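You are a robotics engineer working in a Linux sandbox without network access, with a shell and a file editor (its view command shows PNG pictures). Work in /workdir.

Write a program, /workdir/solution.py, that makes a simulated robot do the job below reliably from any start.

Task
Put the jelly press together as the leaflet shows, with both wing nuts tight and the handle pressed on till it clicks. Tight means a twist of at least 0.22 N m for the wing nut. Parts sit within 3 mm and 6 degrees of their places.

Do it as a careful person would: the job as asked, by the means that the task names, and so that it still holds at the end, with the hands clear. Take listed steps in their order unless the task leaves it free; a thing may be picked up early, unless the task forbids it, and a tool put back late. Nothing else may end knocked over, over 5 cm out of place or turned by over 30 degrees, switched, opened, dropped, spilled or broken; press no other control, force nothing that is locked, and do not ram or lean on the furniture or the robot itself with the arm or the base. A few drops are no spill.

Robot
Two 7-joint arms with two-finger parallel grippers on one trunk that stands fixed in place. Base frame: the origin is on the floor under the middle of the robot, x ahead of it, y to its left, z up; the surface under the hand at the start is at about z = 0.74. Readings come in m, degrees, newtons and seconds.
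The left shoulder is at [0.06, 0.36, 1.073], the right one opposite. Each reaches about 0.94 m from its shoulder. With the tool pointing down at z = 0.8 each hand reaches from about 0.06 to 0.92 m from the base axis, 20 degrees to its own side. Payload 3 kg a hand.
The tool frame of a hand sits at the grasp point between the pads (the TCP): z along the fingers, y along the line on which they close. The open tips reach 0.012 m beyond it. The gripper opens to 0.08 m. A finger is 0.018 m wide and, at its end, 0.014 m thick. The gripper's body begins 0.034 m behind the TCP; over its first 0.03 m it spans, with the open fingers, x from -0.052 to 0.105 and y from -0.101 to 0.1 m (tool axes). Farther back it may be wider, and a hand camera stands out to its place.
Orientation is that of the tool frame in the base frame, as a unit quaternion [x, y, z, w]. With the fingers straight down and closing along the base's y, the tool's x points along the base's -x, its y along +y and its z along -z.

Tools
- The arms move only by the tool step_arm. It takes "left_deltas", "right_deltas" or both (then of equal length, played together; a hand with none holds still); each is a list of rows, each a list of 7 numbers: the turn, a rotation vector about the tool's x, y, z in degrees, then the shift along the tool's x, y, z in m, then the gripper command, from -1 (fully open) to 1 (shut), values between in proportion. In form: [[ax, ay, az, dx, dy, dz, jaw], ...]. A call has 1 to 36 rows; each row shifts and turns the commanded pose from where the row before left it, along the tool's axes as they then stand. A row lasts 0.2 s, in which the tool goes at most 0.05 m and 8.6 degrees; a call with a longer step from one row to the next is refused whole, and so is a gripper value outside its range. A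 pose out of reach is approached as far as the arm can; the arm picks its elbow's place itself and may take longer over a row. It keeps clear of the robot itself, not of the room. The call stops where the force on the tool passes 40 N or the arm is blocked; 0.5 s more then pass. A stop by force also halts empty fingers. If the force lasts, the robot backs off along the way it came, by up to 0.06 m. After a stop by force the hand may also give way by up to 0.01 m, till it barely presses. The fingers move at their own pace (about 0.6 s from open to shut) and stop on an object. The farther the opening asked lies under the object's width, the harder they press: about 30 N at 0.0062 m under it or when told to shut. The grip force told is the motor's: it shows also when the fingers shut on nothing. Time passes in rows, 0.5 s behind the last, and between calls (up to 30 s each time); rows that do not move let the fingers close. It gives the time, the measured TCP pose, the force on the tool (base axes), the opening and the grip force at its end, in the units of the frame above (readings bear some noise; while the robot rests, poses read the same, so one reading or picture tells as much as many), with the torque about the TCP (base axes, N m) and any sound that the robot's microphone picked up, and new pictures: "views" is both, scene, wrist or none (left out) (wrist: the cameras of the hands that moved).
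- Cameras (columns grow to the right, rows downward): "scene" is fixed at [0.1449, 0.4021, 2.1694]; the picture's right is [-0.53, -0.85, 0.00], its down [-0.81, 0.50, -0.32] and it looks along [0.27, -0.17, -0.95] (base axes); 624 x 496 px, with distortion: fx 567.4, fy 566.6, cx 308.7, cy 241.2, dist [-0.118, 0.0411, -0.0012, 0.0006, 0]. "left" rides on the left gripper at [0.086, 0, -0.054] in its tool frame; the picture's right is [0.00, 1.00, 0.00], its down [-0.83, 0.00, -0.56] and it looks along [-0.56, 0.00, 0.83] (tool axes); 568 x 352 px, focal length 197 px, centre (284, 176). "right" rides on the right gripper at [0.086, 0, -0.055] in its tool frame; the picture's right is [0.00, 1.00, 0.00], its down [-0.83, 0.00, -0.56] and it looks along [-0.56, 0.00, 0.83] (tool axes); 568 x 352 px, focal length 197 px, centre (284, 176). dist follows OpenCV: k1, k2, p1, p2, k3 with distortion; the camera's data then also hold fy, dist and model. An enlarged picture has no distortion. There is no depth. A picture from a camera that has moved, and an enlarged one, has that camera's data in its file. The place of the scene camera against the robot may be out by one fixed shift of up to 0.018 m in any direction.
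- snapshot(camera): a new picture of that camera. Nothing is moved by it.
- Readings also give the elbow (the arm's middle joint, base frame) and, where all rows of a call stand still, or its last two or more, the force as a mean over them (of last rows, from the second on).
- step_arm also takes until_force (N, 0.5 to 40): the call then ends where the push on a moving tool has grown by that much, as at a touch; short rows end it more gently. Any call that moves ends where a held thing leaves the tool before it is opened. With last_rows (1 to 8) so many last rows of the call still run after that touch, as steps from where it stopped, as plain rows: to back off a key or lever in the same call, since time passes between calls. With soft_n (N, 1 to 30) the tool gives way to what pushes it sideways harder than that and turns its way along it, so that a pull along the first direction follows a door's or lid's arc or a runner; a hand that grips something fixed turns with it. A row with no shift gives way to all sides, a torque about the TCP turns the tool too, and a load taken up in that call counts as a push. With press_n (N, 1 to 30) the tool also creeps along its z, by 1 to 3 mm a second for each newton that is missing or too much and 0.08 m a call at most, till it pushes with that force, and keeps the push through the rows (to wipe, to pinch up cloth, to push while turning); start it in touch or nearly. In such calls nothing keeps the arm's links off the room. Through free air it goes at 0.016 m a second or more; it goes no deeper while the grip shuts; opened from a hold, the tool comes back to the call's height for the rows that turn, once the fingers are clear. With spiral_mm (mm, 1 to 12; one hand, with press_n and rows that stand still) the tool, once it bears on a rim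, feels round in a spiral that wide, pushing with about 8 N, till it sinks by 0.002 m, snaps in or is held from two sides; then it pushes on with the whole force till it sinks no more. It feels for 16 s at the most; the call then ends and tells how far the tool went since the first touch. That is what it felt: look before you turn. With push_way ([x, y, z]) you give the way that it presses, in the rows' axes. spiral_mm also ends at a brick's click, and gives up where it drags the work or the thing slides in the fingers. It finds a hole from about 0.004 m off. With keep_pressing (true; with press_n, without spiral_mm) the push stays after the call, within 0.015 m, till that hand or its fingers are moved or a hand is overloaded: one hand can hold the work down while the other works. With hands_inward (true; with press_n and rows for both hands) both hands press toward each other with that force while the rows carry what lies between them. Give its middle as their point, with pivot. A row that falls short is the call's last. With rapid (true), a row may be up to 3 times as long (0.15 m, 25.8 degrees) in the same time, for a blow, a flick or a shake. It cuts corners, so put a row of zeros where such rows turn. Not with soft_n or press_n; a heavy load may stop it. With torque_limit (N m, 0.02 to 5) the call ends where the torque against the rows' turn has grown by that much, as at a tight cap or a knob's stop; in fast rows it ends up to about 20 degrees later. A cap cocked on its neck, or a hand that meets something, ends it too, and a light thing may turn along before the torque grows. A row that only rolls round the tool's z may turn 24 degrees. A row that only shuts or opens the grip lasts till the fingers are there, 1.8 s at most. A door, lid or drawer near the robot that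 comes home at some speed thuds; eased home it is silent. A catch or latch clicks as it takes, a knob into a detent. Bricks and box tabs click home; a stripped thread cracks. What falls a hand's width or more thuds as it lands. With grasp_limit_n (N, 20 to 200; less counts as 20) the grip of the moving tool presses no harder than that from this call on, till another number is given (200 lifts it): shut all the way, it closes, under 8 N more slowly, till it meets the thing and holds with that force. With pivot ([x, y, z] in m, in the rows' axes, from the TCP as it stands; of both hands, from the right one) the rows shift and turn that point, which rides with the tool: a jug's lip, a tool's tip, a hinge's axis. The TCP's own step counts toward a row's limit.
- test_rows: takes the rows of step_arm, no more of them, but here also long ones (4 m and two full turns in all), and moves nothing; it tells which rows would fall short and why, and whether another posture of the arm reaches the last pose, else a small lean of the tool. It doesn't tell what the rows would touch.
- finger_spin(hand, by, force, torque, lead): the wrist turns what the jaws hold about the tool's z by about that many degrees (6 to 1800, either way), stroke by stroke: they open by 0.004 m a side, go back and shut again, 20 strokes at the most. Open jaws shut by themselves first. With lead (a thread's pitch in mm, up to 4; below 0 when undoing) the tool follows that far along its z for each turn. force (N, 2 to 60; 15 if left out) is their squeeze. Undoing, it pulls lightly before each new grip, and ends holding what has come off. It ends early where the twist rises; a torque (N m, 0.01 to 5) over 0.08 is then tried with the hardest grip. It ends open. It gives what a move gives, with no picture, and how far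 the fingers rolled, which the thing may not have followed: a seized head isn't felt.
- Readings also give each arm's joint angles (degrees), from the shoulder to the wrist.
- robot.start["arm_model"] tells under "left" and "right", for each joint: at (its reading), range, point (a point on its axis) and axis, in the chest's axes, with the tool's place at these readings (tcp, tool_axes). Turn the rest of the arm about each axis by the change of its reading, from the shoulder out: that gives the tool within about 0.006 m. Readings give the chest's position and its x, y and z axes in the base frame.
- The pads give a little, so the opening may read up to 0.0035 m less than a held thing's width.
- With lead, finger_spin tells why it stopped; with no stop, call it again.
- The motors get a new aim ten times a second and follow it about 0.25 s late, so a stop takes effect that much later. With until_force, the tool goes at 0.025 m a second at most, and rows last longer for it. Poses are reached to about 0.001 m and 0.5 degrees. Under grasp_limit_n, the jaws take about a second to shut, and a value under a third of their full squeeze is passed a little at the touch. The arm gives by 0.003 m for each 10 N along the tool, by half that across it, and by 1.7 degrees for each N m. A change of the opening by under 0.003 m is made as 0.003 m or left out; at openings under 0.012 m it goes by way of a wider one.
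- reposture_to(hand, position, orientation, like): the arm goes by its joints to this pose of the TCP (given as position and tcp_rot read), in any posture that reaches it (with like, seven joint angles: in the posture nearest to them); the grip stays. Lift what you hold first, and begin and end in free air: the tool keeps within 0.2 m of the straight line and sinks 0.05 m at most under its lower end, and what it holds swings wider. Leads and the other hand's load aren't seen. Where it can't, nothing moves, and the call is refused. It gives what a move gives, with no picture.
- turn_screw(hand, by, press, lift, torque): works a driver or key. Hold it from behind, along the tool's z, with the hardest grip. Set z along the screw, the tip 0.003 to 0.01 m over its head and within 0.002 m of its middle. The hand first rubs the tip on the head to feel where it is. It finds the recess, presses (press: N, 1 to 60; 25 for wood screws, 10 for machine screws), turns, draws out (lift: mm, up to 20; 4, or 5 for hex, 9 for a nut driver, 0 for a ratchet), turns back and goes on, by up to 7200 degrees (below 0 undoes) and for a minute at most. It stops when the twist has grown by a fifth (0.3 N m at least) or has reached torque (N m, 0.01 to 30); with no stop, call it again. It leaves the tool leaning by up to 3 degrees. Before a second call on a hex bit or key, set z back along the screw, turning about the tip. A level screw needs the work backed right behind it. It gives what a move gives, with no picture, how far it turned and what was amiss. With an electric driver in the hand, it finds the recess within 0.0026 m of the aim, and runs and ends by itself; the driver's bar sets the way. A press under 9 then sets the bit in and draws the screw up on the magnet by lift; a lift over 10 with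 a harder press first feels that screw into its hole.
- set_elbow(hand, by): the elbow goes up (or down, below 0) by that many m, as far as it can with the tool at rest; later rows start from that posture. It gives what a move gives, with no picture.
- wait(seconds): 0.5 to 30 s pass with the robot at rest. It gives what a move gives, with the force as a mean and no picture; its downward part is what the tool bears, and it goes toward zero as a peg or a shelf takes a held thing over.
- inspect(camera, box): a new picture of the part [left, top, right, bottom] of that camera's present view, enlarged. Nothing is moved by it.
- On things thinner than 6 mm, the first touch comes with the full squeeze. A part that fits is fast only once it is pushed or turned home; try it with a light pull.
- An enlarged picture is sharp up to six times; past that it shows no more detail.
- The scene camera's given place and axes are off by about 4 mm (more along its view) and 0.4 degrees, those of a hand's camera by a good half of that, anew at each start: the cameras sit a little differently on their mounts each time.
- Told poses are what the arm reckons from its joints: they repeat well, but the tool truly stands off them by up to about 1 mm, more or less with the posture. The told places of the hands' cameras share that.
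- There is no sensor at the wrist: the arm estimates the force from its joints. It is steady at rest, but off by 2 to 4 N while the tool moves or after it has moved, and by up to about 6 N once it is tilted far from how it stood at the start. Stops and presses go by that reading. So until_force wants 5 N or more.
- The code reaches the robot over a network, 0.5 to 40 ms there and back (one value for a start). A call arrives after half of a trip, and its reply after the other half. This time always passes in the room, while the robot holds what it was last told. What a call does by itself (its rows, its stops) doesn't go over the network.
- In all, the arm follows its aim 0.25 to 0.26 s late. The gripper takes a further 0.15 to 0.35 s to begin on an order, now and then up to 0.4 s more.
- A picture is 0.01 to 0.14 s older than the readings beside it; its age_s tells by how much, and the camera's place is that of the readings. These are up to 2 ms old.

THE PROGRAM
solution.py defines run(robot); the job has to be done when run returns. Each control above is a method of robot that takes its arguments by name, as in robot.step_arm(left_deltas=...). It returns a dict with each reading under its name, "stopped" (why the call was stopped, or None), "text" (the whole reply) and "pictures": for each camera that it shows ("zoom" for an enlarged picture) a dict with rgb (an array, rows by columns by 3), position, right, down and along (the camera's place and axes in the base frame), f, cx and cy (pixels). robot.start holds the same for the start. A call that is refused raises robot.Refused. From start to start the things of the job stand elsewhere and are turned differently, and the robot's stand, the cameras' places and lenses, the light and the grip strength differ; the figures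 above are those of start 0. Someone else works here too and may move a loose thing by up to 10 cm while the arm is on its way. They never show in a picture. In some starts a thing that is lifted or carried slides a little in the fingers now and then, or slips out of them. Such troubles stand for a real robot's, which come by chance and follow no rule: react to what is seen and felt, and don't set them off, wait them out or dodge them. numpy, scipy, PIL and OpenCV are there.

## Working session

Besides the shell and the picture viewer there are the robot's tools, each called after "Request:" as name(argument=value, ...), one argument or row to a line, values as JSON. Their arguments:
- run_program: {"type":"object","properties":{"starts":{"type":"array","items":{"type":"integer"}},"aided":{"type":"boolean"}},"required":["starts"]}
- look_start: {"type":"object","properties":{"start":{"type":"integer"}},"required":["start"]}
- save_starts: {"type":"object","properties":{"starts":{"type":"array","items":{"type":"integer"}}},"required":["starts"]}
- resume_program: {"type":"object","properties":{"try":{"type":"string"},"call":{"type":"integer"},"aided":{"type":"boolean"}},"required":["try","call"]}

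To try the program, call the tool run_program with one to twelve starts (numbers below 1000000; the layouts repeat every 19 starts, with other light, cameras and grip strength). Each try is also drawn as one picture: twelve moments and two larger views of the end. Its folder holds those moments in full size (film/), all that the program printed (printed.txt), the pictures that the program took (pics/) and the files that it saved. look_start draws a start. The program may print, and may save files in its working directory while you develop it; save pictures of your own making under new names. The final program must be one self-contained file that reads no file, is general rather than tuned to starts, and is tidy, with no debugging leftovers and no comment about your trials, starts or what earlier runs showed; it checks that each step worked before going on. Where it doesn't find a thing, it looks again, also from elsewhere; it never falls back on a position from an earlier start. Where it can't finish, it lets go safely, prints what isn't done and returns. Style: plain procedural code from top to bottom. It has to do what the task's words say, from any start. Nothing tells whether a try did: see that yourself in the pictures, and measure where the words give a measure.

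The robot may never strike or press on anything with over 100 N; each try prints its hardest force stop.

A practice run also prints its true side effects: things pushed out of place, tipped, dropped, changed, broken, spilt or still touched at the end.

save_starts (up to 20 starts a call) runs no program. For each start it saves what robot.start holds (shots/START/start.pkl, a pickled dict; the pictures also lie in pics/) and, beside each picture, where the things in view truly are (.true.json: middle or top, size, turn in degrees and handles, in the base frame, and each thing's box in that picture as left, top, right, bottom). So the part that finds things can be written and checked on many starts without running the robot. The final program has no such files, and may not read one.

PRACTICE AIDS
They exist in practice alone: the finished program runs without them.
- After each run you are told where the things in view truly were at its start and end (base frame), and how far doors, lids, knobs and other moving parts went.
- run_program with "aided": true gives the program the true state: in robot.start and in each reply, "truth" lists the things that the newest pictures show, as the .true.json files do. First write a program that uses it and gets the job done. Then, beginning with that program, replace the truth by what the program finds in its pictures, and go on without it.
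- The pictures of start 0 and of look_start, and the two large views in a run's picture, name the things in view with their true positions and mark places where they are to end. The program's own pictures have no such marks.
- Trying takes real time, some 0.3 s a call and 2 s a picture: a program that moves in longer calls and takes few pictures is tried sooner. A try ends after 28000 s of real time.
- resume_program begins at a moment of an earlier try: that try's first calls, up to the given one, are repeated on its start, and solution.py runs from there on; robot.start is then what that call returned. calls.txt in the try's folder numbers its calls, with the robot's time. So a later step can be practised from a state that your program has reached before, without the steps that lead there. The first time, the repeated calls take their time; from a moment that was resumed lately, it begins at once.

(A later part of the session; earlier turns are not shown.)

```bash
cd /workdir; cat parts/f_kinds.py parts/g_room.py parts/h_move.py
```

```text
# ---------------------------------------------------------------- the kinds of things, and how to hold them

X, Y, Z = np.eye(3)


def leans(most, least=0):
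    return [lean for lean in range(-most, most + 1, 15) if abs(lean) >= least]


def make_grasp(pose, point, width, opening, cost, lying=0, final=True, nudge=(0, 0, 0), give=0.005):
    """A pose of the tool in a thing's frame, with the point between the pads.

    lying: what it costs more unless the thing is upright. final: whether it will do for fitting the thing.
    nudge: a way in which the fingers slide till their edges bear on the thing. give: by how much the width may fall short."""
    return SimpleNamespace(pose=pose, point=point, width=width, opening=opening, cost=cost, lying=lying, final=final,
                           nudge=np.array(nudge), give=give)


def pinches(point, up, closing, width, cover, angles, gap=6, cost=0, **traits):
    """Grasps of a point (mm) from the side called up, leaning by some angles about the line on which the fingers close.

    The fingers' ends pass the point by cover, and stand off by gap a side before they shut."""
    grasps = []
    for lean in angles:
        behind = 12 * math.cos(math.radians(lean)) + 9 * abs(math.sin(math.radians(lean))) - cover
        pose = frame((point + behind * up) * MM, np.c_[np.cross(up, closing), closing, -up]) @ turn(y=lean)
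        grasps.append(make_grasp(pose, np.array(point) * MM, width * MM, (width + 2 * gap) * MM, cost + (lean / 40) ** 2, **traits))
    return grasps


def pan_grasps():
    """By the spout, with the fingers' edges against the wall, which keeps the heavy pan from drooping."""
    grasps = []
    for lean in leans(30):
        out = 73.8 + 9 * math.cos(math.radians(lean)) + 12 * abs(math.sin(math.radians(lean)))
        for way, final in ((X, False), (-X, True)):  # the first way round, the pan hides its seat from the camera
            grasps += pinches((0, -out, 12), Z, way, 26.4, 8, [lean], cost=abs(lean) / 8, final=final, nudge=Y)
    return grasps


def beam_grasps():
    """By the square head or the boss, with both posts in the camera's sight. Other ways only to bring it nearer."""
    grasps = pinches((0, 0, 58), Z, Y, 9, 4, leans(45), cost=2, lying=20, final=False)
    for lean in leans(90):
        grasps += pinches((0, 0, 58), Z, X, 9, 4, [lean], lying=20, final=abs(lean) <= 45)
        if abs(lean) >= 30:
            grasps += pinches((0, 0, 22), Z, X, 28, 5.5, [lean], cost=1, nudge=-Z / 2, final=abs(lean) <= 45)
    grasps += pinches((0, 0, -9), -Z, X, 12.7, 6, leans(90, 45), cost=2, final=False)
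    return grasps + [grasp for x in (-28, 28) for way in (Z, -Z)
                     for grasp in pinches((x, 0, 8), Y, way, 16, 8, leans(30), cost=4, final=False)]


def nut_grasps():
    """By the wing tips from the top. A lying one end to end, or by the wing tips, also where it has rolled or tipped."""
    grasps = pinches((0, 0, 15), Z, X, 41.6, 9, [0])
    for way in (1, -1):
        grasps += pinches((0, 0, 8), Y, way * Z, 16, 6.5, leans(45), gap=9, cost=4, final=False)
        for lie, cover, cost in ((turn(), 7, 1), (turn(z=18), 7.5, 2), (turn(z=-18), 7.5, 2), (turn(x=-34), 4, 2)):
            grasps += pinches((0, 0, 15), *apply(lie, [Y, way * X]), 41.6, cover, (-50, -40, -25, 0, 25, 40, 50),
                              cost=cost, final=False)
    return grasps


def handle_grasps():
    """By the hub, with the bar askew so that it doesn't hide the spindle. Other ways only to bring it nearer."""
    grasps = []
    for angle in (0, -24, 24):
        grasps += pinches((0, 0, 18), Z, apply(turn(z=angle), Y), 28, 10, leans(45), final=angle != 0)
        for way in (Y, -Y):
            grasps += pinches((44, 0, 20), *apply(turn(x=angle), [Z, way]), 12.8, 7, leans(45), gap=8, cost=2, final=False)
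    return grasps


def make_kind(name, shape, colour, rests, grasps=(), twins=2, fit=(0, 0, 0), play=(0.0005, 0.1, 0.1), lookalikes=()):
    """rests: how it can lie, and at which turns to look for it. twins: in how many turns about its z it looks alike.

    fit: how far (mm) over its seat it begins to go in, is let go, and is held for a look.
    play: how far its height and its tilts may be off those of a rest. lookalikes: moves that change its look only a little."""
    return SimpleNamespace(name=name, shape=shape, colour=colour, rests=rests, grasps=grasps, play=play, fit=np.array(fit) * MM,
                           twins=np.array([turn(z=360 * k / twins) for k in range(twins)]), lookalikes=lookalikes)


def make_kinds():
    level, half, whole = np.eye(4), range(0, 180, 10), range(0, 360, 10)

    def aside(height, angle=90):
        return shift(z=height * MM) @ turn(x=angle)

    kinds = [make_kind("leaflet", leaflet_shape(), "paper", []),
             make_kind("base", base_shape(), "green", [(level, whole)]),
             make_kind("rack", rack_shape(), "wood", [(level, half)]),
             make_kind("rest", rest_shape(), "wood", [(level, half)]),
             make_kind("cup", cup_shape(), "blue", [(level, [0]), (aside(27), whole)],
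                       pinches((0, 0, 36), Z, X, 54, 10, leans(90)), 24, (6, 0, 30)),
             make_kind("pan", pan_shape(), "grey", [(level, whole)], pan_grasps(), 1, (11, 9, 25),
                       lookalikes=[turn(z=angle) for angle in range(45, 360, 45)]),
             make_kind("stave", stave_shape(), "wood", [(shift(z=0.0068) @ turn(y=90), whole), (aside(14.5), whole)],
                       pinches((0, 0, 75), Z, X, 8, 7, leans(90), gap=5)
                       + pinches((0, 0, 75), Z, Y, 29, 7, leans(90), gap=5, cost=0.5), 2, (11, 0, 25)),
             make_kind("hoop", hoop_shape(), "black", [(level, range(0, 45, 9))],
                       [grasp for way in (X, -X) for grasp in pinches((53.1, 0, 13), Z, way, 3, 3.5, leans(45), gap=4)], 8, (20, 12, 35)),
             make_kind("ram", ram_shape(), "brown", [(level, [0]), (aside(37, 108), whole)],
                       pinches((0, 0, 88), Z, X, 24, 9, leans(90)), 24, (84, 0, 100)),
             make_kind("beam", beam_shape(), "green",
                       [(aside(17), whole), (shift(z=0.018), half), (shift(z=0.030), half), (shift(z=0.019) @ turn(y=10), whole)],
                       beam_grasps(), 2, (26, 0, 40), (0.004, 5, 5)),
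             make_kind("nut", nut_shape(), "brass", [(level, half), (aside(9), whole), (aside(14.3, 124), whole)],
                       nut_grasps(), 2, (10, 4, 25), (0.0005, 2, 2), [turn(z=-18), turn(z=18)]),
             make_kind("handle", handle_shape(), "red", [(level, half)], handle_grasps(), 2, (14, 0, 30))]
    return {kind.name: kind for kind in kinds}


# ---------------------------------------------------------------- keeping clear of things

CELL = 0.002
MAP_CORNER = np.array([-0.1, -1.0])


def box_points(low, high, spacing):
    """Points all over the faces of a box (mm)."""
    lines = [np.linspace(a, b, math.ceil((b - a) / spacing) + 1) for a, b in zip(low, high)]
    points = np.stack(np.meshgrid(*lines), -1).reshape(-1, 3)
    return points[((points == low) | (points == high)).any(1)] * MM


BODY = np.vstack([box_points(low, high, 14) for low, high in (
    ((-23, -102, -62), (23, 102, -34)), ((-33, -102, -105), (33, 102, -62)), ((-53, -14, -85), (-23, 14, -47)),
    ((75, -13, -78), (111, 13, -45)), ((33, -13, -115), (100, 13, -65)), ((-48, -48, -200), (48, 48, -105)))])
FINGER = np.vstack([box_points((-x, near, back), (x, far, front), 6)
                    for x, near, far, back, front in ((9.5, 0, 14.5, -7, 12), (11, 2, 21, -18, -7), (13, 6, 28, -34, -18))])


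def finger_points(opening):
    points = FINGER + [0, opening / 2, 0]
    return np.vstack([points, points * [1, -1, 1]])


def height_maps(job, without=None):
    """How high the table, the things on it and the arms' feet reach, with all of them widened by some mm."""
    heights = np.full((1000, 750), TABLE, np.float32)
    cover = triangles([thing for thing in job.things if thing is not without and thing.pose is not None])
    corners = np.round((cover[..., :2] - MAP_CORNER) / CELL * 16).astype(np.int32)
    tops = cover[..., 2].max(1)
    for k in np.argsort(tops):
        cv2.fillConvexPoly(heights, corners[k], float(tops[k]), cv2.LINE_8, 4)
    for arm in job.arms:
        cv2.circle(heights, ((arm.shoulder[:2] - MAP_CORNER) / CELL).astype(int).tolist(), 45, 1.2, -1)
    maps = {0: heights}
    for before, margin in zip((0, 2, 4, 6, 20, 40), (2, 4, 6, 20, 40, 60)):
        size = margin - before + 1
        heights = maps[margin] = cv2.dilate(heights, cv2.getStructuringElement(cv2.MORPH_ELLIPSE, (size, size)))
    return maps


def headroom(heights, points):
    """How far the lowest of each row of points is over a height map."""
    cells = np.clip(np.round((points[..., :2] - MAP_CORNER) / CELL).astype(int), 0, np.array(heights.shape[::-1]) - 1)
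    return (points[..., 2] - heights[cells[..., 1], cells[..., 0]]).min(-1)


def arm_room(maps, arm, angles):
    """How far the wrist and the forearm are over everything. The forearm bulges toward the other arm."""
    tools, joints, axes = chain(arm, angles)
    along, inward = axes[:, 4], axes[:, 5] * -arm.sign * np.sign(arm.axes[5, 1])
    along = along * np.sign(np.sum(along * (joints[:, 5] - joints[:, 3]), 1, keepdims=True))

    def balls(*places):
        return np.stack([joints[:, 5] - back * along + aside * inward for back, aside in places], 1)

    thick = np.concatenate([balls((0, 0), (0, 0.04), (0, 0.08), (0.18, 0.045), (0.23, 0), (0.28, 0), (0.33, 0)),
                            carried(tools, np.array([[0, 0, -0.2], [0, 0, -0.25]]))], 1)
    return np.minimum(headroom(maps[60], thick) - 0.06, headroom(maps[40], balls((0.06, 0.09), (0.1, 0.085), (0.14, 0.075))) - 0.05)


def bulk(arm):
    """Points on the hand and on what it holds, in the tool frame."""
    points = [BODY, finger_points(0.04 * (1 - arm.jaw))]
    if arm.load:
        corners = arm.load.kind.shape.points / MM
        points.append(apply(arm.grip, box_points(corners.min(0), corners.max(0), 20)))
    return np.vstack(points)


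def raised(pose, points, level):
    """A pose lifted till all its points are over a level."""
    return shift(z=max(0, level - apply(pose, points)[:, 2].min())) @ pose


def route(job, arm, goal):
    """The joint angles of stops on a way through free air, from straight over the hand to straight over a goal."""
    maps, points, here = height_maps(job, arm.load), bulk(arm), tool_pose(job, arm)
    levels = np.arange(0.86, 1.11, 0.03)
    seeds = joint_angles(job, arm), solve(arm, goal[None])[0][0]
    ends = []
    for pose, seed in zip((here, goal), seeds):
        angles, reached = solve(arm, np.array([raised(pose, points, level) for level in levels]), [seed] * len(levels))
        ends.append(angles[reached] if reached.any() else np.array([seed]))
    pairs = sorted(np.ndindex(len(ends[0]), len(ends[1])), key=lambda pair: sum(pair) + max(pair))
    for detour in (False, True):
        for first, last in pairs:
            stops = [ends[0][first], (ends[0][first] + ends[1][last]) / 2, ends[1][last]]
            if detour:
                middle = raised(chain(arm, stops[1][None])[0][0], points, 1.1)
                out = middle[:2, 3] - arm.shoulder[:2]
                middle[:2, 3] = arm.shoulder[:2] + 0.5 * out / np.linalg.norm(out)
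                stops[1] = solve(arm, middle[None], stops[1][None])[0][0]
            path = np.vstack([np.linspace(a, b, 2 + int(np.abs(a - b).max() / 2)) for a, b in zip(stops, stops[1:])])
            swept = carried(chain(arm, path)[0], points)
            if swept[..., 2].min() > 0.85 and min(headroom(maps[20], swept).min(), arm_room(maps, arm, path).min()) > 0.015:
                return stops if detour or np.abs(stops[0] - stops[2])[:6].max() > 45 else stops[::2]
    raise Setback(f"the {arm.side} arm has no free way")


# ---------------------------------------------------------------- moving

class Setback(Exception):
    """Something didn't work and has to be looked at again."""


def tool_pose(job, arm):
    axes = Rotation.from_quat(job.now[arm.side + "_tcp_rot"]).as_matrix()
    return frame(job.now[arm.side + "_position"] + axes @ arm.pivot, axes)


def joint_angles(job, arm):
    return np.array(job.now[arm.side + "_joint angles"])


def grip_force(job, arm):
    return job.now[arm.side + "_grip_force"]


def opening(job, arm):
    return job.now[arm.side + "_width"]


def command(job, arm, control, **arguments):
    """Calls a control that moves an arm, and keeps track of what its hand holds."""
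    job.now.update(control(**arguments))
    trace(job, arm, control, arguments)  #DEV
    job.sounds += [line for line in job.now["text"].splitlines() if line.startswith("heard")]
    if arm.load:
        arm.load.pose = tool_pose(job, arm) @ arm.grip
        if opening(job, arm) < 0.001:
            lost, arm.load, arm.aim = arm.load, None, None
            lost.pose, lost.host = arm.origin  # the first place to look for it
            raise Setback(f"the {lost.kind.name} slipped out of the fingers")
    return job.now["stopped"]


def play(job, arm, rows, **options):
    return command(job, arm, job.robot.step_arm, **{arm.side + "_deltas": rows}, pivot=arm.pivot.tolist(), views="none", **options)


def slide_to(job, arm, goal, step=0.03, **options):
    """Moves the tool straight to a pose. Gives the reason if it was stopped."""
    here = tool_pose(job, arm)
    if arm.aim is not None:  # rows go on from the last aim, round which the readings scatter
        here = arm.aim @ to_pose(to_twist(inverse(arm.aim) @ here) / 3)
    way = to_twist(inverse(here) @ goal)
    count = min(36, math.ceil(max(np.linalg.norm(way[:3]) / step, np.linalg.norm(way[3:]) / 7, 1)))
    rows = [[*way[3:] / count, *apply(turn(*-way[3:] * k / count), way[:3] / count), arm.jaw] for k in range(count)]
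    stop = play(job, arm, np.array(rows).tolist(), **options)
    arm.aim = None if stop or apart(tool_pose(job, arm), goal)[0] > 0.004 else goal
    return stop


def go_to(job, arm, goal, step=0.03, **options):
    stop = slide_to(job, arm, goal, step, **options)
    distance, angle = apart(tool_pose(job, arm), goal)
    if stop or distance > 0.008 or angle > 6:
        raise Setback(f"the {arm.side} hand didn't get through")


def rise(job, arm, height, step=0.02):
    go_to(job, arm, shift(z=height) @ tool_pose(job, arm), step)


def wrist_angle(job, arm):
    """How far the last joint is from the middle of its range, counted about the tool's z."""
    return (joint_angles(job, arm)[6] - arm.limits[6].mean()) * round(arm.axes[6] @ arm.tool[:3, 2])


def roll(job, arm, angle, step=8.5, **options):
    """Turns the tool about its z. Gives the reason if it was stopped."""
    count = min(36, math.ceil(abs(angle) / step + 0.001))
    stop = play(job, arm, [[0, 0, float(np.clip(angle / count, -8.5, 8.5)), 0, 0, 0, arm.jaw]] * count, **options)
    arm.aim = None if stop or arm.aim is None else arm.aim @ turn(z=angle)
    return stop


def set_jaws(job, arm, width, force=200):
    arm.jaw = float(np.clip(1 - width / 0.04, -1, 1))
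    for _ in range(2):
        if not play(job, arm, [[0, 0, 0, 0, 0, 0, arm.jaw]], grasp_limit_n=force):
            break


def swing_to(job, arm, angles):
    """Goes to some joint angles. Where the robot won't, the tool goes the same way and leaves the elbow to it."""
    poses, arm.aim = chain(arm, np.linspace(joint_angles(job, arm), angles, 5)[1:])[0], None
    try:
        if command(job, arm, job.robot.reposture_to, hand=arm.side, position=poses[-1, :3, 3].tolist(), like=angles.tolist(),
                   orientation=Rotation.from_matrix(poses[-1, :3, :3]).as_quat().tolist()):
            raise Setback(f"the {arm.side} arm was stopped on its way")
    except job.robot.Refused:
        say("  REFUSED", angles, poses[-1])  #DEV
        for pose in poses:
            go_to(job, arm, pose)


def travel(job, arm, goal, down=True):
    """Goes up, across and down to a pose, with the other arm out of the way."""
    for other in job.arms:
        if other is not arm and apart(tool_pose(job, other), other.park)[0] > 0.03:
            travel_alone(job, other, other.park, True)
    job.goal = arm, goal
    travel_alone(job, arm, goal, down)


def travel_alone(job, arm, goal, down):
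    first, *stops = route(job, arm, goal)
    height = chain(arm, first[None])[0][0, 2, 3] - tool_pose(job, arm)[2, 3]
    if height > 0.004:
        rise(job, arm, height)
    for angles in stops:
        swing_to(job, arm, angles)
    if down and apart(tool_pose(job, arm), goal)[0] > 0.004:
        go_to(job, arm, goal)
```

```bash
cd /workdir; cat parts/i_look.py parts/j_plan.py
```

```text
# ---------------------------------------------------------------- looking

SURE, PLAIN = 1.12, 1.55  # scores in whole pictures: the thing is there, and its pose is beyond doubt
FAIR, SHARP = 0.55, 0.8  # supports in an enlarged picture: the thing is there, and no other pose need be tried
RACK_SEATS = [shift(x, y, 0.018) for y in (-0.093, -0.031, 0.031, 0.093) for x in (-0.03, 0.03)]
VANTAGES = [[(0.39, 0.36, 1.19, 0), (0.42, 0.02, 1.19, 0)],
            [(0.55, 0.45, 1.17, -40), (0.58, 0.12, 1.17, 30)],
            [(0.36, 0.56, 1.17, 0), (0.62, 0.30, 1.15, -85)]]


def make_things():
    """A thing that sits in another has that one as its host, and a seat in the host's frame."""
    kinds = make_kinds()
    things = [SimpleNamespace(kind=kinds[name], shape=kinds[name].shape, pose=None, found=False, host=None, seat=None, rests=[])
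              for name in ["base", "leaflet", "rack", "pan", "beam", "rest", "ram", "hoop", "cup", "handle", "nut", "nut"]
              + ["stave"] * 8]
    for stave, seat in zip(things[-8:], RACK_SEATS):
        stave.host, stave.seat = things[2], seat
    return things


def named(job, *names):
    return [thing for thing in job.things if thing.kind.name in names]


def group(job, host):
    return [host] + [thing for thing in job.things if thing.host is host]


def joined(things):
    """One shape of things of a group, in the frame of their host."""
    return mesh(*[(apply(np.eye(4) if thing.host is None else thing.seat, thing.shape.points), thing.shape.faces,
                   thing.shape.colours) for thing in things])


def note(job, host, pose):
    """Notes where a thing is, with all that sits in it."""
    for thing in group(job, host):
        thing.pose, thing.found = pose if thing is host else pose @ thing.seat, True


def cover_of(job, but):
    return triangles([thing for thing in job.things if thing.found and not any(thing is other for other in but)])


def corners_of(things):
    return np.vstack([apply(thing.pose, thing.shape.points) for thing in things])


def take_picture(job, arm, points, margin):
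    """A picture by a hand's camera, enlarged round some points if they are given."""
    tool = tool_pose(job, arm)
    if points is None:
        picture = job.robot.snapshot(camera=arm.side)["pictures"][arm.side]
    else:
        lens = arm.lens
        pixels, depths = project(lens, apply(inverse(tool @ lens.camera @ arm.mount @ inverse(lens.camera)), points))
        low, high = np.clip([pixels.min(0), pixels.max(0)], 0, lens.size)
        half = lens.size / 2 * np.clip(np.max((high - low + 2 * margin * lens.focus / depths.mean()) / lens.size), 0.17, 1)
        middle = np.clip((low + high) / 2, half, lens.size - half)
        picture = job.robot.inspect(camera=arm.side, box=np.r_[middle - half, middle + half].round(1).tolist())["pictures"]["zoom"]
    picture = {**picture, "position": picture["position"] + tool[:3, :3] @ arm.pivot}
    view = make_view(picture, arm.mount, tool, opening(job, arm))
    keep(job, arm, picture, view)  #DEV
    return view


def look(job, arm, points=None, margin=0.012):
    """A picture with its colours sorted out. A camera's first one is of the whole table, and sets its white."""
    view = take_picture(job, arm, points, margin)
    if arm.white is None:
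        arm.white = table_colour(view)
    view.odds = colour_odds(view, arm.white)
    return view


def calibrate(job, arm):
    """Finds a camera's true place on its hand."""
    tool = tool_pose(job, arm)
    mount, support = camera_mount(take_picture(job, arm, apply(tool, pad_lines().reshape(-1, 3)), 0.02), tool)
    say(arm.side, "mount", mount[:3, 3] * 1000, support)  #DEV
    arm.mount = arm.mount @ mount
    arm.calibrated = support > 0.85


def hunches(job, views, thing):
    if thing.kind.name == "leaflet":
        return leaflet_guesses(views)
    beam, = named(job, "beam")
    if thing.kind.name == "rest" and beam.found:
        return [shift(*beam.pose[:2, 3], TABLE) @ turn(z=heading(beam.pose[:, 0]))]
    return [] if thing.pose is None else [thing.pose]


def locate(job, arm, views):
    """Checks that the things are where they were, and searches for the others. An arm takes a second look at doubtful parts."""
    hosts = [thing for thing in job.things if thing.host is None and not any(arm.load is thing for arm in job.arms)]
    for thing in [thing for thing in hosts if thing.found]:
        members = group(job, thing)
        match = judge(views, joined(members), thing.kind, thing.pose, cover_of(job, members))
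        if match.score < SURE:
            for member in members:
                member.found = False
        elif apart(match.pose, thing.pose)[0] > 0.003:
            note(job, thing, match.pose)
    for thing in [thing for thing in hosts if not thing.found]:
        shape, cover = joined(group(job, thing)), cover_of(job, [])
        match = search(views, shape, thing.kind, cover, job.outline, hunches(job, views, thing))
        say("search", thing.kind.name, match.score, match.support, match.pose)  #DEV
        if thing.kind.grasps and 0 < match.score < PLAIN:
            view = look(job, arm, apply(match.pose, shape.points), 0.03)
            match = max(match, search([view], shape, thing.kind, cover, job.outline, [match.pose]), key=lambda match: match.score)
            say("  zoomed", match.score, match.support, match.pose)  #DEV
        if match.score > (SURE if thing.kind.grasps else 0.8):
            note(job, thing, match.pose)


def survey(job, wanted):
    """Looks over the table from more and more places till the wanted things are found."""
    views, arms = [], [arm for arm in job.arms if not arm.load]
    for places in VANTAGES:
        for arm in arms:
            set_jaws(job, arm, 0.08)
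            for x, y, z, yaw in places:
                travel(job, arm, shift(x, y * arm.sign, z) @ turn(z=yaw * arm.sign) @ DOWN)
                if not arm.calibrated:
                    calibrate(job, arm)
                views.append(look(job, arm))
        if job.outline is None:
            job.outline = cv2.convexHull(np.float32(np.vstack([table_outline(view) for view in views])))[:, 0]
        locate(job, arms[-1], views)
        sketch(job, views, "survey")  #DEV
        if all(thing.found for thing in wanted):
            return


def look_at(job, arm, thing):
    """Finds a thing exactly from close by."""
    host = thing.host or thing
    members = group(job, host)
    shape, cover = joined(members), cover_of(job, members)
    view = look(job, arm, corners_of(members), 0.02)
    match = best_match([view], shape, host.kind, [host.pose], cover)
    say("look_at", thing.kind.name, match.score, match.support, delta(host.pose, match.pose))  #DEV
    if match.support < SHARP:
        match = search([view], shape, host.kind, cover, job.outline, [match.pose])
        say("  again", match.score, match.support, delta(host.pose, match.pose))  #DEV
    if match.support < FAIR:
        view = look(job, arm)
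        match = search([view], shape, host.kind, cover, job.outline)
        say("  wide", match.score, match.support, match.pose)  #DEV
        if match.score < SURE:
            raise Setback(f"the {thing.kind.name} isn't where it was")
    note(job, host, match.pose)
    if thing.host:
        thing.pose, support = fit([view], thing.shape, thing.pose, cover_of(job, [thing]), [0.001, 0.001, 0.0003, 0.3, 0.3, 1], 0.001)
        say("  own", support, delta(host.pose @ thing.seat, thing.pose))  #DEV
        if support < 0.5:
            thing.host, thing.pose, thing.found = None, None, False
            raise Setback(f"the {thing.kind.name} isn't in the {host.kind.name}")
    sketch(job, [view], "look_" + thing.kind.name)  #DEV


# ---------------------------------------------------------------- choosing arms and grasps

CARRY_COST = 6


def make_place(host, seat, guides=(), kind=None):
    """Where a thing is to go: a seat in a host's frame and the things that guide it in, or a pose on the table."""
    depth, drop, rise = kind.fit if kind else (0.0, 0.0005, 0.03)
    slack = 0.008 if kind and kind.name == "handle" else 0.003
    return SimpleNamespace(host=host, seat=seat, guides=guides, depth=depth, drop=drop, rise=rise, slack=slack)


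def pose_of(place):
    return place.seat if place.host is None else place.host.pose @ place.seat


def grasp_costs(job, maps, kind, grasps, poses):
    """What it costs each arm to hold a thing with each grasp at rows of poses, and which pose of a row is cheapest.

    Both by row, arm and grasp."""
    tools = np.array([poses @ grasp.pose for grasp in grasps])
    costs = np.full((len(job.arms), *tools.shape[:3]), np.inf)
    own = np.full(tools.shape[:3], np.inf)
    slants = np.degrees(np.arccos(np.clip(np.sum(poses[..., :3, 2] * poses[:, :1, :3, 2], -1), -1, 1)))
    for k, grasp in enumerate(grasps):
        usable = (tools[k, ..., 2, 2] < 0.1) & (np.abs(tools[k, ..., 2, 1]) < 0.45)
        fingers, body = carried(tools[k][usable], finger_points(grasp.opening)), carried(tools[k][usable], BODY)
        free = (headroom(maps[2], fingers) > -0.0005) & (headroom(maps[4], body) > 0.003)
        tight = 2.0 * (headroom(maps[6], fingers) < 0.0005) + 1.5 * (headroom(maps[20], body) < 0.005)
        own[k][usable] = np.where(free, tight, np.inf)
        own[k] += grasp.cost + grasp.lying * (poses[..., 2, 2] < 0.7) + slants / 10 + 2 * (1 + tools[k, ..., 2, 2])
    low = tools[np.isfinite(own)]
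    high = low.copy()
    high[:, 2, 3] = np.where(low[:, 2, 3] > 0.81, np.maximum(low[:, 2, 3] + kind.fit[2] + 0.025, 1.02), 0.92)
    for k, arm in enumerate(job.arms if len(low) else ()):
        angles, reached = solve(arm, low)
        lifted, cleared = solve(arm, high, angles)
        spare = np.minimum(np.minimum(angles, lifted) - arm.limits[:, 0], arm.limits[:, 1] - np.maximum(angles, lifted))
        strain = np.maximum(0, 20 - spare[:, 1:].min(1)) / 10 + np.linalg.norm(low[:, :2, 3] - arm.shoulder[:2] - [0.45, 0], axis=1)
        strain += np.abs(angles[:, 6]) / 400 + np.abs(angles[:, 2]) / 20
        for failure in [goal for culprit, goal in job.failures if culprit is arm]:
            strain += 3 * np.exp(-np.sum(((low - failure)[:, :2] * [1.5, 1.5, 1.5, 15]) ** 2, (1, 2)))
        costs[k][np.isfinite(own)] = np.where(reached & cleared & (arm_room(maps, arm, angles) > 0), strain, np.inf)
    costs = (costs + own).transpose(2, 0, 1, 3)
    return costs.min(3), costs.argmin(3)


def hold_on(points):
    """The width of what lies between the pads, of points in the tool frame, and what a hold on that costs."""
    between = points[(np.abs(points[:, 0]) < 0.009) & (points[:, 2] < 0.012)]
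    padded = between[np.abs(between[:, 2] - 0.001) < 0.007]
    if len(padded) < 20 or np.ptp(padded[:, 1]) < max(0.002, np.ptp(between[:, 1]) - 0.001):
        return 0.0, np.inf
    one, other = (padded[np.abs(padded[:, 1] - end) < 0.0007] for end in (padded[:, 1].min(), padded[:, 1].max()))
    askew = np.linalg.norm((one[:, None] - other)[..., ::2], axis=2).min()
    return np.ptp(padded[:, 1]), 10 * askew / np.ptp(padded[:, 1])


def rough_grasps(job, maps, kind, pose):
    """The best few grasps of a thing as it now lies, also askew and off centre, for where the room allows none of its own."""
    heights, points, grasps = height_maps(job)[2], apply(pose, skin(kind.shape, 0.0012)), []
    spots = np.unique(carried(pose @ kind.twins, np.array([grasp.point for grasp in kind.grasps])).reshape(-1, 3).round(3), axis=0)
    ahead = heading(pose[:, np.argmin(np.abs(pose[2, :3]))])
    for spot in spots[::1 + len(spots) // 9]:
        near = points[np.linalg.norm(points - spot, axis=1) < 0.05]
        for yaw, roll, lean in itertools.product(range(0, 360, 15), (0, -10, 10), range(-50, 51, 10)):
            tool = shift(*spot) @ turn(z=ahead + yaw) @ turn(x=roll) @ DOWN @ turn(y=lean)
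            seen = apply(inverse(tool), near)
            across = np.append(seen[(np.abs(seen[:, 0]) < 0.012) & (seen[:, 2] < 0.012), 1], 0)
            tool, width = tool @ shift(y=(across.min() + across.max()) / 2), np.ptp(across)
            for aside in (0, 0.034 - width / 2, width / 2 - 0.034) if width < 0.066 else ():
                gape, start = width + 0.012 + 2 * abs(aside), tool @ shift(y=aside)
                lift = shift(z=max(0, 0.002 - headroom(heights, apply(start, finger_points(gape)))))
                if headroom(maps[4], apply(lift @ start, BODY)) > 0.003:
                    held, cost = hold_on(apply(inverse(lift @ tool), near))
                    cost += 5 + (lean / 40) ** 2 + abs(roll) / 10 + abs(aside) * 80
                    if cost < 15:
                        grasps.append(make_grasp(inverse(pose) @ lift @ start, apply(inverse(pose), tool[:3, 3]), held, gape,
                                                 cost, final=False, give=0.75 * held))
    costs = grasp_costs(job, maps, kind, grasps, pose[None, None])[0].min((0, 1)) if grasps else []
    return [grasps[k] for k in np.argsort(costs)[:30] if costs[k] < np.inf]


def free_spots(job, maps, kind):
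    """Bare spots of the table where a thing can be put down, to the left, ahead and to the right."""
    bare = np.zeros(maps[2].shape, np.uint8)
    cv2.fillConvexPoly(bare, ((job.outline - MAP_CORNER) / CELL).astype(np.int32), 1)
    room = cv2.distanceTransform(bare & (maps[2] < TABLE + 0.001), cv2.DIST_L2, 3) * CELL
    room -= np.linalg.norm(kind.shape.points[:, :2], axis=1).max()
    y, x = np.indices(room.shape) * CELL + MAP_CORNER[::-1, None, None]
    spots = []
    for side in (0.33, 0, -0.33):
        best = np.argmax(np.minimum(room, 0.1) - 0.25 * np.hypot(x - 0.5, y - side) - (room < 0.02))
        spots.append((x.flat[best], y.flat[best]))
    return spots


def relay_places(job, maps, thing):
    """Places where a thing can wait to be taken with another grasp or by the other arm."""
    kind = thing.kind
    if kind.name == "stave":
        rack, = named(job, "rack")
        empty = [seat for seat in RACK_SEATS if not any(other.seat is seat and other.host is rack for other in job.things)]
        places = [make_place(rack, seat, ("rack",), kind) for seat in empty]
    else:
        places = []
    for rest, yaws in kind.rests[:2] + thing.rests:
        places += [make_place(None, shift(x, y, TABLE) @ turn(z=yaw) @ rest)
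                   for x, y in free_spots(job, maps, kind) for yaw in yaws[::3]]
    return places


def landings(kind, pose):
    """The poses in which a thing may be let go on the table. A nut rights itself from a slant."""
    slants = (0, 15, -15, 25, -25) if kind.name == "nut" else (0,)
    poses = np.array([pose @ twin @ turn(x=slant) for slant in slants for twin in kind.twins])
    poses[:, 2, 3] += apply(pose, kind.shape.points)[:, 2].min() - carried(poses, kind.shape.points)[..., 2].min(1)
    return poses


def as_it_is(thing):
    """The rests of a thing that keeps its present slant."""
    return [(raised(frame((0, 0, 0), thing.pose[:3, :3]), thing.shape.points, 0), range(0, 360, 10))]


def plan(job, thing, place):
    """The first carry on the cheapest way of a thing to its place, with up to two halts. With no place, to any halt."""
    kind, maps = thing.kind, height_maps(job, thing)
    holder = next((arm for arm in job.arms if arm.load is thing), None)
    pose, grasps = raised(thing.pose, kind.shape.points, TABLE), kind.grasps
    ends = np.array([pose @ kind.twins, (shift(z=place.drop) @ pose_of(place) if place else pose) @ kind.twins])
    if holder:
        grasps = grasps + [SimpleNamespace(**{**vars(holder.grasp), "pose": inverse(holder.grip)})]
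    elif not thing.host and grasp_costs(job, maps, kind, grasps, ends[:1])[0].min() > 8:
        grasps = grasps + rough_grasps(job, maps, kind, pose)
        thing.rests = as_it_is(thing)
    (source, target), (source_twin, target_twin) = grasp_costs(job, maps, kind, grasps, ends)
    target[:, [not (place and grasp.final) for grasp in grasps]] = np.inf
    if holder:
        source[:] = np.inf
        source[[arm is holder for arm in job.arms], -1] = 0
    places, totals, poses, choices = [place], (source + target)[None], ends[1:], target_twin[None]
    if totals.min() > CARRY_COST + 3:
        halts = relay_places(job, maps, thing)
        arrivals = np.array([landings(kind, pose_of(halt)) for halt in halts])
        arrive, arrive_twin = grasp_costs(job, maps, kind, grasps, arrivals)
        leave = grasp_costs(job, maps, kind, grasps, arrivals[:, :len(kind.twins)])[0]
        onward = (leave + target).min((1, 2)) + CARRY_COST
        onward = np.minimum(onward, ((leave[:, None] + arrive).min((2, 3)) + onward + CARRY_COST).min(1))
        places, poses, choices = places + halts, [*poses, *arrivals], np.vstack([choices, arrive_twin])
        totals = np.vstack([totals, source + arrive + (onward[:, None, None] if place else 0)])
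    where, who, how = np.unravel_index(np.argmin(totals), totals.shape)
    if totals.min() == np.inf:
        return SimpleNamespace(cost=np.inf)
    return SimpleNamespace(cost=totals.min(), thing=thing, arm=job.arms[who], grasp=grasps[how], place=places[where],
                           start=ends[0][source_twin[who, how]] @ grasps[how].pose,
                           twin=inverse(shift(z=places[where].drop) @ pose_of(places[where])) @ poses[where][choices[where, who, how]])


def way_down(job, thing):
    """A carry of a held thing to any halt, at its present slant if no other is in reach."""
    carry = plan(job, thing, None)
    if carry.cost == np.inf:
        thing.rests = as_it_is(thing)
        carry = plan(job, thing, None)
    return carry
```

```bash
cd /workdir; cat parts/k_work.py parts/l_steps.py
```

```text
# ---------------------------------------------------------------- taking and putting

TOUCH, TWIST = 8, 0.45  # the force (N) that ends a gentle move, and the twist (N m) that ends the turning of a nut
WING_TIPS, FORK = 0.054, 0.026  # openings that clear a nut's wings, and that clear only its hub
PRIED = 8  # the force (N) with which the wings pry at that fork under a twist of 0.3 N m or more
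PITCH = 0.00125
FASTENERS = "nut", "handle"


def nearest_twin(kind, pose, like):
    return min(pose @ kind.twins, key=lambda twin: apart(twin, like)[1])


def take(job, carry):
    """Picks a thing up. Gives False if it has moved so far that the carry needs a new plan."""
    arm, thing, grasp = carry.arm, carry.thing, carry.grasp
    set_jaws(job, arm, grasp.opening)
    travel(job, arm, shift(z=0.07) @ carry.start)
    look_at(job, arm, thing)
    pose = nearest_twin(thing.kind, thing.pose, carry.start @ inverse(grasp.pose))
    goal = pose @ grasp.pose
    distance, angle = apart(goal, carry.start)
    if distance > 0.015 or angle > 15 or headroom(height_maps(job, thing)[0], apply(goal, bulk(arm))) < -0.003:
        return False
    nudge = pose[:3, :3] @ grasp.nudge
    go_to(job, arm, shift(z=0.035) @ shift(*-0.003 * nudge) @ goal, 0.005, until_force=TOUCH)
    for _ in range(2):
        if slide_to(job, arm, shift(*-0.003 * nudge) @ goal, 0.005, until_force=TOUCH):
            rise(job, arm, 0.0005)
        if tool_pose(job, arm)[2, 3] < goal[2, 3] - 0.003 * nudge[2] + 0.0035:
            break
    else:
        raise Setback(f"the fingers don't get down to the {thing.kind.name}")
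    view = look(job, arm, corners_of([thing]))
    seen, support = fit([view], thing.shape, pose, cover_of(job, [thing]), [0.001, 0.001, 0.001, 1, 1, 1], 0.0015)
    say("  between", support, delta(pose, seen))  #DEV
    sketch(job, [view], "between_" + thing.kind.name)  #DEV
    if support < 0.5:
        raise Setback(f"the {thing.kind.name} isn't between the fingers")
    if nudge.any():
        go_to(job, arm, shift(*0.002 * nudge) @ goal, 0.003)
    set_jaws(job, arm, 0, 20 if thing.kind.name == "nut" and not grasp.final else 200)  # a hard pinch can shoot a nut away
    say("gripped", thing.kind.name, grasp.width * 1000, opening(job, arm) * 1000, delta(goal, tool_pose(job, arm)))  #DEV
    if not max(0.001, grasp.width - grasp.give) < opening(job, arm) < grasp.width + 0.004:
        set_jaws(job, arm, grasp.opening)
        raise Setback(f"the fingers missed the {thing.kind.name}")
    grip = inverse(grasp.pose) if nudge.any() else inverse(tool_pose(job, arm)) @ pose
    arm.load, arm.grasp, arm.grip = thing, copy.copy(grasp), shift(y=-apply(grip, grasp.point)[1]) @ grip
    arm.origin, thing.host = (thing.pose, thing.host), None
    if slide_to(job, arm, shift(z=0.02) @ tool_pose(job, arm), 0.005, until_force=20):
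        arm.load = None
        thing.pose, thing.host = arm.origin
        set_jaws(job, arm, grasp.opening)
        raise Setback(f"the {thing.kind.name} doesn't come along")
    return True


def sight_load(job, arm, view, error):
    """Finds how the held thing sits in the fingers, also where it has slid or swung in them. Tells whether it shows."""
    thing, tool, cover = arm.load, tool_pose(job, arm), cover_of(job, [arm.load])
    spread = [0.003, 0.0007, 0.002, 2, 5, 1.5]
    pose, support = fit([view], thing.shape, thing.pose, cover, spread, error, tool)
    say("  load", support, delta(tool, pose @ inverse(arm.grip)))  #DEV
    slides = [shift(x, 0, z) for x in (-0.003, 0, 0.003) for z in (0, 0.003, 0.006) if support < 0.85]
    slides += [shift(z=z) @ turn(y=swing) for z in (0, 0.005, 0.01) for swing in (0, -8, 8, -18, 18, -30, 30) if support < 0.7]
    for moved in slides:
        other = fit([view], thing.shape, tool @ moved @ arm.grip, cover, spread, 0.002, tool)
        if other[1] > support + 0.04:
            pose, support = other
            say("  load again", support, delta(tool, pose @ inverse(arm.grip)))  #DEV
    if support > 0.4:
        thing.pose, arm.grip = pose, inverse(tool) @ pose
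    return support > 0.4


def sight_place(job, place, view, error):
    """Finds exactly where a seat is, from the things round it. Tells whether they are in sight."""
    guides = [thing for thing in group(job, place.host) if thing.kind.name in place.guides]
    shape, cover = joined(guides), cover_of(job, guides)
    if len(edge_points(view, shape, place.host.pose, cover)[0]) < 40:
        return False
    pose, support = None, 0.0
    for reach in (error, 0.001, 0.008):
        other = fit([view], shape, place.host.pose, cover, [0.006, 0.006, 0.0007, 0.1, 0.1, 2], reach, shift(*pose_of(place)[:3, 3]))
        say("  place", other[1], delta(pose_of(place), other[0] @ place.seat))  #DEV
        if other[1] > support + 0.04:
            pose, support = other
        if support > SHARP:
            break
    if support < 0.4:
        raise Setback(f"the {place.host.kind.name} isn't where it was")
    note(job, place.host, pose)
    return True


def find_pivot(job, arm, place):
    """Finds how far the fingers sit off the axis round which the hand rolls, from two looks at a seat half a turn apart."""
    axes, spots = [], []
    for angle in (60, -120):
        roll(job, arm, angle - wrist_angle(job, arm))
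        if not sight_place(job, place, look(job, arm, pose_of(place)[None, :3, 3], 0.05), 0.004):
            return
        axes.append(tool_pose(job, arm)[:2, :2])
        spots.append(pose_of(place)[:2, 3])
    offset = np.linalg.solve(axes[0] - axes[1], spots[0] - spots[1])
    say("  pivot", -offset * 1000)  #DEV
    if np.linalg.norm(offset) < 0.004:
        arm.pivot, arm.aim = np.append(-offset, 0), None


def tool_goal(carry, height=0.0):
    """Where the tool has to be for the held thing to be some way over its place."""
    return shift(z=height) @ pose_of(carry.place) @ carry.twin @ inverse(carry.arm.grip)


def height_over(job, carry):
    return tool_pose(job, carry.arm)[2, 3] - tool_goal(carry)[2, 3]


def take_aim(job, carry, error):
    """Looks at the held thing and at its place. Gives False if it has shifted so far that the carry needs a new plan."""
    arm, thing, place = carry.arm, carry.thing, carry.place
    view = look(job, arm, np.vstack([corners_of([thing]), apply(pose_of(place), thing.shape.points)]))
    if not sight_load(job, arm, view, error) and place.host:
        raise Setback(f"the {thing.kind.name} doesn't show in the fingers")
    near = height_over(job, carry) < place.rise + 0.005
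    if place.host and not sight_place(job, place, view, error) and near and not sight_place(job, place, look(job, arm), error):
        raise Setback(f"the seat of the {thing.kind.name} is hidden")
    sketch(job, [view], "aim_" + thing.kind.name)  #DEV
    distance, angle = apart(inverse(arm.grip), carry.grasp.pose)
    return distance < 0.006 and angle < 8


def catch_thread(job, carry):
    """Turns a nut that bears on its stud, and tries with a light pull whether the thread has taken it."""
    arm = carry.arm
    go_to(job, arm, tool_goal(carry, height_over(job, carry) - 0.0015))
    for _ in range(3):
        roll(job, arm, 80, torque_limit=0.6)
        go_to(job, arm, (tool_pose(job, arm) if arm.aim is None else arm.aim) @ shift(z=0.0003))
    here = tool_pose(job, arm)
    slide_to(job, arm, shift(z=0.007) @ here, 0.001, until_force=7)
    lifted = tool_pose(job, arm)[2, 3] - here[2, 3]
    say("  pull", lifted * 1000, job.now[arm.side + "_contact_force"], height_over(job, carry) * 1000)  #DEV
    return lifted < 0.003


def put(job, carry):
    """Brings the held thing to its place, lowers it in and lets go. Gives False if the carry needs a new plan."""
    arm, thing, place = carry.arm, carry.thing, carry.place
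    screwed = place.host and thing.kind.name == "nut"
    travel(job, arm, tool_goal(carry, place.rise), down=False)
    if not take_aim(job, carry, 0.005):
        return False
    go_to(job, arm, tool_goal(carry, max(place.rise, height_over(job, carry))))
    go_to(job, arm, tool_goal(carry, place.rise), 0.02)
    if screwed and not arm.pivot.any():
        find_pivot(job, arm, place)
    for aside in ((0, 0), (0, 0), (1, 0), (-1, 0), (0, 1), (0, -1)):
        if screwed:
            roll(job, arm, -120 - wrist_angle(job, arm))
            carry.twin = turn(z=heading((inverse(pose_of(place)) @ thing.pose)[:, 0]))
        if place.host and not take_aim(job, carry, 0.002):
            return False
        offset = shift(*np.array(aside) * 0.0012)
        go_to(job, arm, offset @ tool_goal(carry, place.depth + 0.005), 0.01)
        say("  above", delta(tool_goal(carry, place.depth + 0.005), tool_pose(job, arm)))  #DEV
        touched = slide_to(job, arm, offset @ tool_goal(carry, place.drop or -0.002), 0.002, until_force=TOUCH)
        say("  down", delta(tool_goal(carry), tool_pose(job, arm)), job.now[arm.side + "_contact_force"])  #DEV
        if catch_thread(job, carry) if screwed else not place.host or height_over(job, carry) < place.drop + place.slack:
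            break
        rise(job, arm, place.rise - height_over(job, carry), 0.01)
    else:
        raise Setback(f"the {thing.kind.name} doesn't go in")
    arm.load = None
    if screwed:
        settle(job, thing, place)
    if not place.host:
        thing.pose = pose_of(place)
        if touched:
            rise(job, arm, 0.001)
    set_jaws(job, arm, arm.grasp.opening)
    rise(job, arm, 0.06)
    return True


def settle(job, thing, place):
    """Notes a thing as fitted. A nut or the handle keeps the height and the turn at which it is."""
    seen = inverse(pose_of(place)) @ thing.pose
    thing.host, thing.seat = place.host, place.seat
    if thing.kind.name in FASTENERS:
        thing.seat = place.seat @ shift(z=max(0, seen[2, 3])) @ turn(z=heading(seen[:, 0]))
    note(job, place.host, place.host.pose)


def sight_seat(job, arm, thing, place, guess):
    """Looks at a thing in its seat. Gives its pose in the seat's frame."""
    thing.pose, guess = guess, inverse(place.host.pose) @ guess
    view = look(job, arm, corners_of([thing]), 0.03)
    sight_place(job, place, view, 0.002)
    guess, cover, spread = place.host.pose @ guess, cover_of(job, [thing]), [0.002, 0.002, 0.003, 3, 3, 5]
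    thing.pose, support = fit([view], thing.shape, guess, cover, spread, 0.0008)
    others = [guess]
    if thing.kind.name == "nut" and support < SHARP:
        others += [pose_of(place) @ shift(z=z) @ turn(z=yaw) for z in (0, 0.005) for yaw in range(0, 180, 20)]
    for pose in others:
        other = fit([view], thing.shape, pose, cover, spread, 0.003)
        if other[1] > support + 0.06:
            thing.pose, support = other
    say("  seated", support, delta(nearest_twin(thing.kind, pose_of(place), guess), thing.pose))  #DEV
    sketch(job, [view], "seated_" + thing.kind.name)  #DEV
    if support < 0.5:
        thing.host, thing.found = None, False
        raise Setback(f"the {thing.kind.name} doesn't show in its seat")
    return inverse(pose_of(place)) @ thing.pose


def check_seat(job, carry):
    """Notes a thing as fitted if it shows in its seat. If not, it stays loose where it is."""
    thing, place = carry.thing, carry.place
    seen = sight_seat(job, carry.arm, thing, place, pose_of(place) @ carry.twin)
    twist = 0 if len(thing.kind.twins) > 8 else apart(nearest_twin(thing.kind, seen, np.eye(4)), np.eye(4))[1]
    if np.linalg.norm(seen[:2, 3]) > 0.0025 or seen[2, 3] > place.slack or tilt(seen) > 5 or twist > 8:
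        raise Setback(f"the {thing.kind.name} doesn't sit right")
    settle(job, thing, place)


# ---------------------------------------------------------------- making fast

def straight_over(job, arm, place, height):
    """The pose of a tool that points down from some height over a place, turned as it now is."""
    return shift(*apply(pose_of(place), [0, 0, height])) @ turn(z=heading(tool_pose(job, arm)[:, 0]) + 180) @ DOWN


def hover(job, place, width):
    """Brings an open hand over a place, unless one is there. Gives that arm."""
    point = apply(pose_of(place), [0, 0, 0.075])
    arm = min(job.arms, key=lambda arm: np.linalg.norm(tool_pose(job, arm)[:3, 3] - point))
    if np.linalg.norm(tool_pose(job, arm)[:3, 3] - point) > 0.06:
        arm = min(job.arms, key=lambda arm: np.linalg.norm(arm.shoulder - point))
        travel(job, arm, shift(*point) @ turn(z=heading(point - arm.shoulder)) @ DOWN)
    set_jaws(job, arm, width)
    return arm


def wind_back(job, arm, wings):
    """Rolls the hand back till its fingers stand on both sides of a nut's wings. Gives the stroke that it then has."""
    across = heading((inverse(tool_pose(job, arm)) @ wings)[:, 0]) + wrist_angle(job, arm)
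    first = (across + 155) % 180 - 155
    roll(job, arm, first - wrist_angle(job, arm))
    return min(130 - first, 225)


def turn_down(job, arm, stroke, near):
    """Turns a nut by a stroke of the fork, in small bits if it is near the beam. Tells whether it came tight."""
    while stroke > 5:
        before = tool_pose(job, arm)
        stop = roll(job, arm, min(stroke, 45 if near else stroke), 5 if near else 8.5, torque_limit=TWIST if near else 0.7)
        if stop or grip_force(job, arm) > PRIED / 2:
            pried = 0
            for _ in range(9):
                roll(job, arm, 2.5)
                pried = pried + 1 if grip_force(job, arm) > PRIED else 0
                if pried >= (3 if abs(job.now[arm.side + "_torque"][2]) > 0.6 else 5):
                    return True
        stroke -= max(5, (heading((inverse(before) @ tool_pose(job, arm))[:, 0]) + 10) % 360 - 10)
    return False


def tighten(job, nut, place):
    """Runs a nut down with the fingers as a fork against its wings, half a turn at a time, till it is tight."""
    arm = hover(job, place, WING_TIPS)
    if not arm.pivot.any():
        find_pivot(job, arm, place)
    height = sight_seat(job, arm, nut, place, nut.pose)[2, 3]
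    stroke = wind_back(job, arm, nut.pose)
    go_to(job, arm, straight_over(job, arm, place, 0.053))
    go_to(job, arm, straight_over(job, arm, place, 0.023), 0.005, until_force=TOUCH)
    while True:
        set_jaws(job, arm, FORK, 20)
        tight = turn_down(job, arm, stroke, height < 0.0018)
        height -= PITCH * max(0, stroke - 45) / 360
        wings = tool_pose(job, arm) @ turn(z=-45) @ DOWN
        set_jaws(job, arm, WING_TIPS)
        if tight or height < -0.002:
            break
        stroke = wind_back(job, arm, wings)
    rise(job, arm, 0.04)
    height = sight_seat(job, arm, nut, place, frame(pose_of(place)[:3, 3], wings[:3, :3]))[2, 3]
    settle(job, nut, place)
    if not tight or height > 0.0015:
        raise Setback("the nut isn't tight")


def press_home(job, handle, place):
    """Presses the handle down with the shut fingers till it clicks."""
    arm = hover(job, place, 0.05)
    sight_seat(job, arm, handle, place, handle.pose)
    go_to(job, arm, straight_over(job, arm, place, 0.06))
    set_jaws(job, arm, 0)
    for force in (24, 30, 36):
        slide_to(job, arm, straight_over(job, arm, place, 0.01), 0.002, until_force=force)
        say("  press", force, delta(straight_over(job, arm, place, 0.04), tool_pose(job, arm)), str(job.sounds))  #DEV
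        go_to(job, arm, straight_over(job, arm, place, 0.05), 0.01)
        clicked = any("snap" in sound or "click" in sound for sound in job.sounds)
        if clicked:
            break
    rise(job, arm, 0.03)
    set_jaws(job, arm, 0.05)
    if sight_seat(job, arm, handle, place, handle.pose)[2, 3] > 0.002 or not clicked:
        raise Setback("the handle hasn't clicked home")


# ---------------------------------------------------------------- the job

def begin(robot):
    job = SimpleNamespace(robot=robot, now=dict(robot.start), things=make_things(), outline=None, sounds=[],
                          mishaps=(Setback, robot.Refused, ValueError, cv2.error),
                          goal=(None, None), failures=[], arms=[make_arm(robot.start, side) for side in ("left", "right")])
    for arm in job.arms:
        arm.lens = make_view(robot.start["pictures"][arm.side], np.eye(4), np.eye(4), 0.08)
        arm.lens.camera = inverse(tool_pose(job, arm)) @ arm.lens.camera
        arm.lens.eye = arm.lens.camera[:3, 3]
    return job


def leaflet_steps(job):
    """The parts and their places, in the leaflet's order."""
    base, = named(job, "base")
    steps = [("cup", shift(0, -0.118, 0.010), ("base",)), ("pan", shift(z=0.064), ("base",))]
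    steps += [("stave", turn(z=angle) @ shift(0.047, 0, 0.080), ("pan",)) for angle in (0, 180, 45, 135, 225, 315, 90, 270)]
    steps += [("hoop", shift(z=0.144), ("stave",)), ("ram", shift(z=0.080), ("stave", "hoop")), ("beam", shift(z=0.198), ("base",))]
    steps += [("nut", shift(x, 0, 0.214), ("base", "beam")) for x in (-0.095, 0.095)] + [("handle", shift(z=0.249), ("beam",))]
    return [(name, make_place(base, seat, guides, named(job, name)[0].kind)) for name, seat, guides in steps]


def recover(job, name):
    """Backs the hands off and looks over the table again."""
    for arm in job.arms:
        if tool_pose(job, arm)[2, 3] < 1.05:
            slide_to(job, arm, shift(z=0.04) @ tool_pose(job, arm), 0.01)
    survey(job, named(job, "base", name))


def fitted(job, name, place):
    """The part that sits in a place, if there is one. A nut or the handle that is found there isn't pulled at again."""
    for thing in named(job, name):
        if name in FASTENERS and thing.found and not thing.host and not any(arm.load is thing for arm in job.arms):
            seen = inverse(pose_of(place)) @ thing.pose
            if np.linalg.norm(seen[:2, 3]) < 0.005 and abs(seen[2, 3]) < 0.01 and tilt(seen) < 8:
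                settle(job, thing, place)
        if thing.host is place.host and np.allclose(thing.seat[:2, 3], place.seat[:2, 3], atol=0.005):
            return thing
    return None


def next_carry(job, name, place):
    held = [arm.load for arm in job.arms if arm.load]
    loose = held or [thing for thing in named(job, name) if thing.found and thing.host is not place.host]
    if not loose or not place.host.found:
        job.failures += [job.goal] * 2  # a whole survey has failed
        raise Setback(f"the {name if place.host.found else 'base'} isn't in sight")
    carry = min([plan(job, thing, place) for thing in loose[:3]], key=lambda carry: carry.cost)
    if carry.cost == np.inf and held:
        carry = way_down(job, held[0])
    if carry.cost == np.inf:
        raise Setback(f"no hand can bring the {name} to its place")
    say("PLAN", name, carry.cost, carry.arm.side, carry.grasp.width * 1000, carry.grasp.cost, carry.place is place, carry.start)  #DEV
    return carry


def do_step(job, name, place):
    """Brings a part to its place, by as many carries as it takes, and makes it fast. Tells whether that worked."""
    lost = False
    job.sounds, job.failures = [], []
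    for _ in range(24):
        try:
            if lost:
                recover(job, name)
            lost = False
            checkpoint(job)  #DEV
            if not fitted(job, name, place):
                carry = next_carry(job, name, place)
                if (carry.arm.load or take(job, carry)) and put(job, carry) and carry.place.host and not carry.thing.host:
                    check_seat(job, carry)
            part = fitted(job, name, place)
            if part:
                checkpoint(job)  #DEV
                if name == "nut":
                    tighten(job, part, place)
                if name == "handle":
                    press_home(job, part, place)
                return True
        except job.mishaps as setback:
            print(f"Looking again: {setback}.")
            say("SETBACK", str(setback))  #DEV
            lost = True
            job.failures.append(job.goal)  # other ways get their turn
            for arm in job.arms:
                if arm.load:
                    arm.grasp.final = False
            if len(job.failures) >= 12:
                break
    return False


def clear_away(job):
    """Puts down what a hand still holds, and parks both hands."""
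    for arm in sorted(job.arms, key=lambda arm: -tool_pose(job, arm)[2, 3]):
        try:
            if arm.load:
                carry = way_down(job, arm.load)
                if carry.cost < np.inf:
                    put(job, carry)
            travel_alone(job, arm, arm.park, True)
        except job.mishaps as setback:
            print(f"While clearing away: {setback}.")


def assemble(job):
    steps = leaflet_steps(job)
    steps = [step for k, step in enumerate(steps) if not fitted(job, *step) or k == getattr(job, "redo", None)]  #DEV
    while steps and do_step(job, *steps[0]):
        steps.pop(0)
    clear_away(job)
    print("Not done: " + ", ".join(name for name, _ in steps) if steps else "The press is put together.")


def run(robot):
    job = begin(robot)
    try:
        for arm in job.arms:
            rise(job, arm, 1.17 - tool_pose(job, arm)[2, 3])
        survey(job, job.things)
    except job.mishaps as setback:
        print(f"The first look was cut short: {setback}.")
    assemble(job)
```

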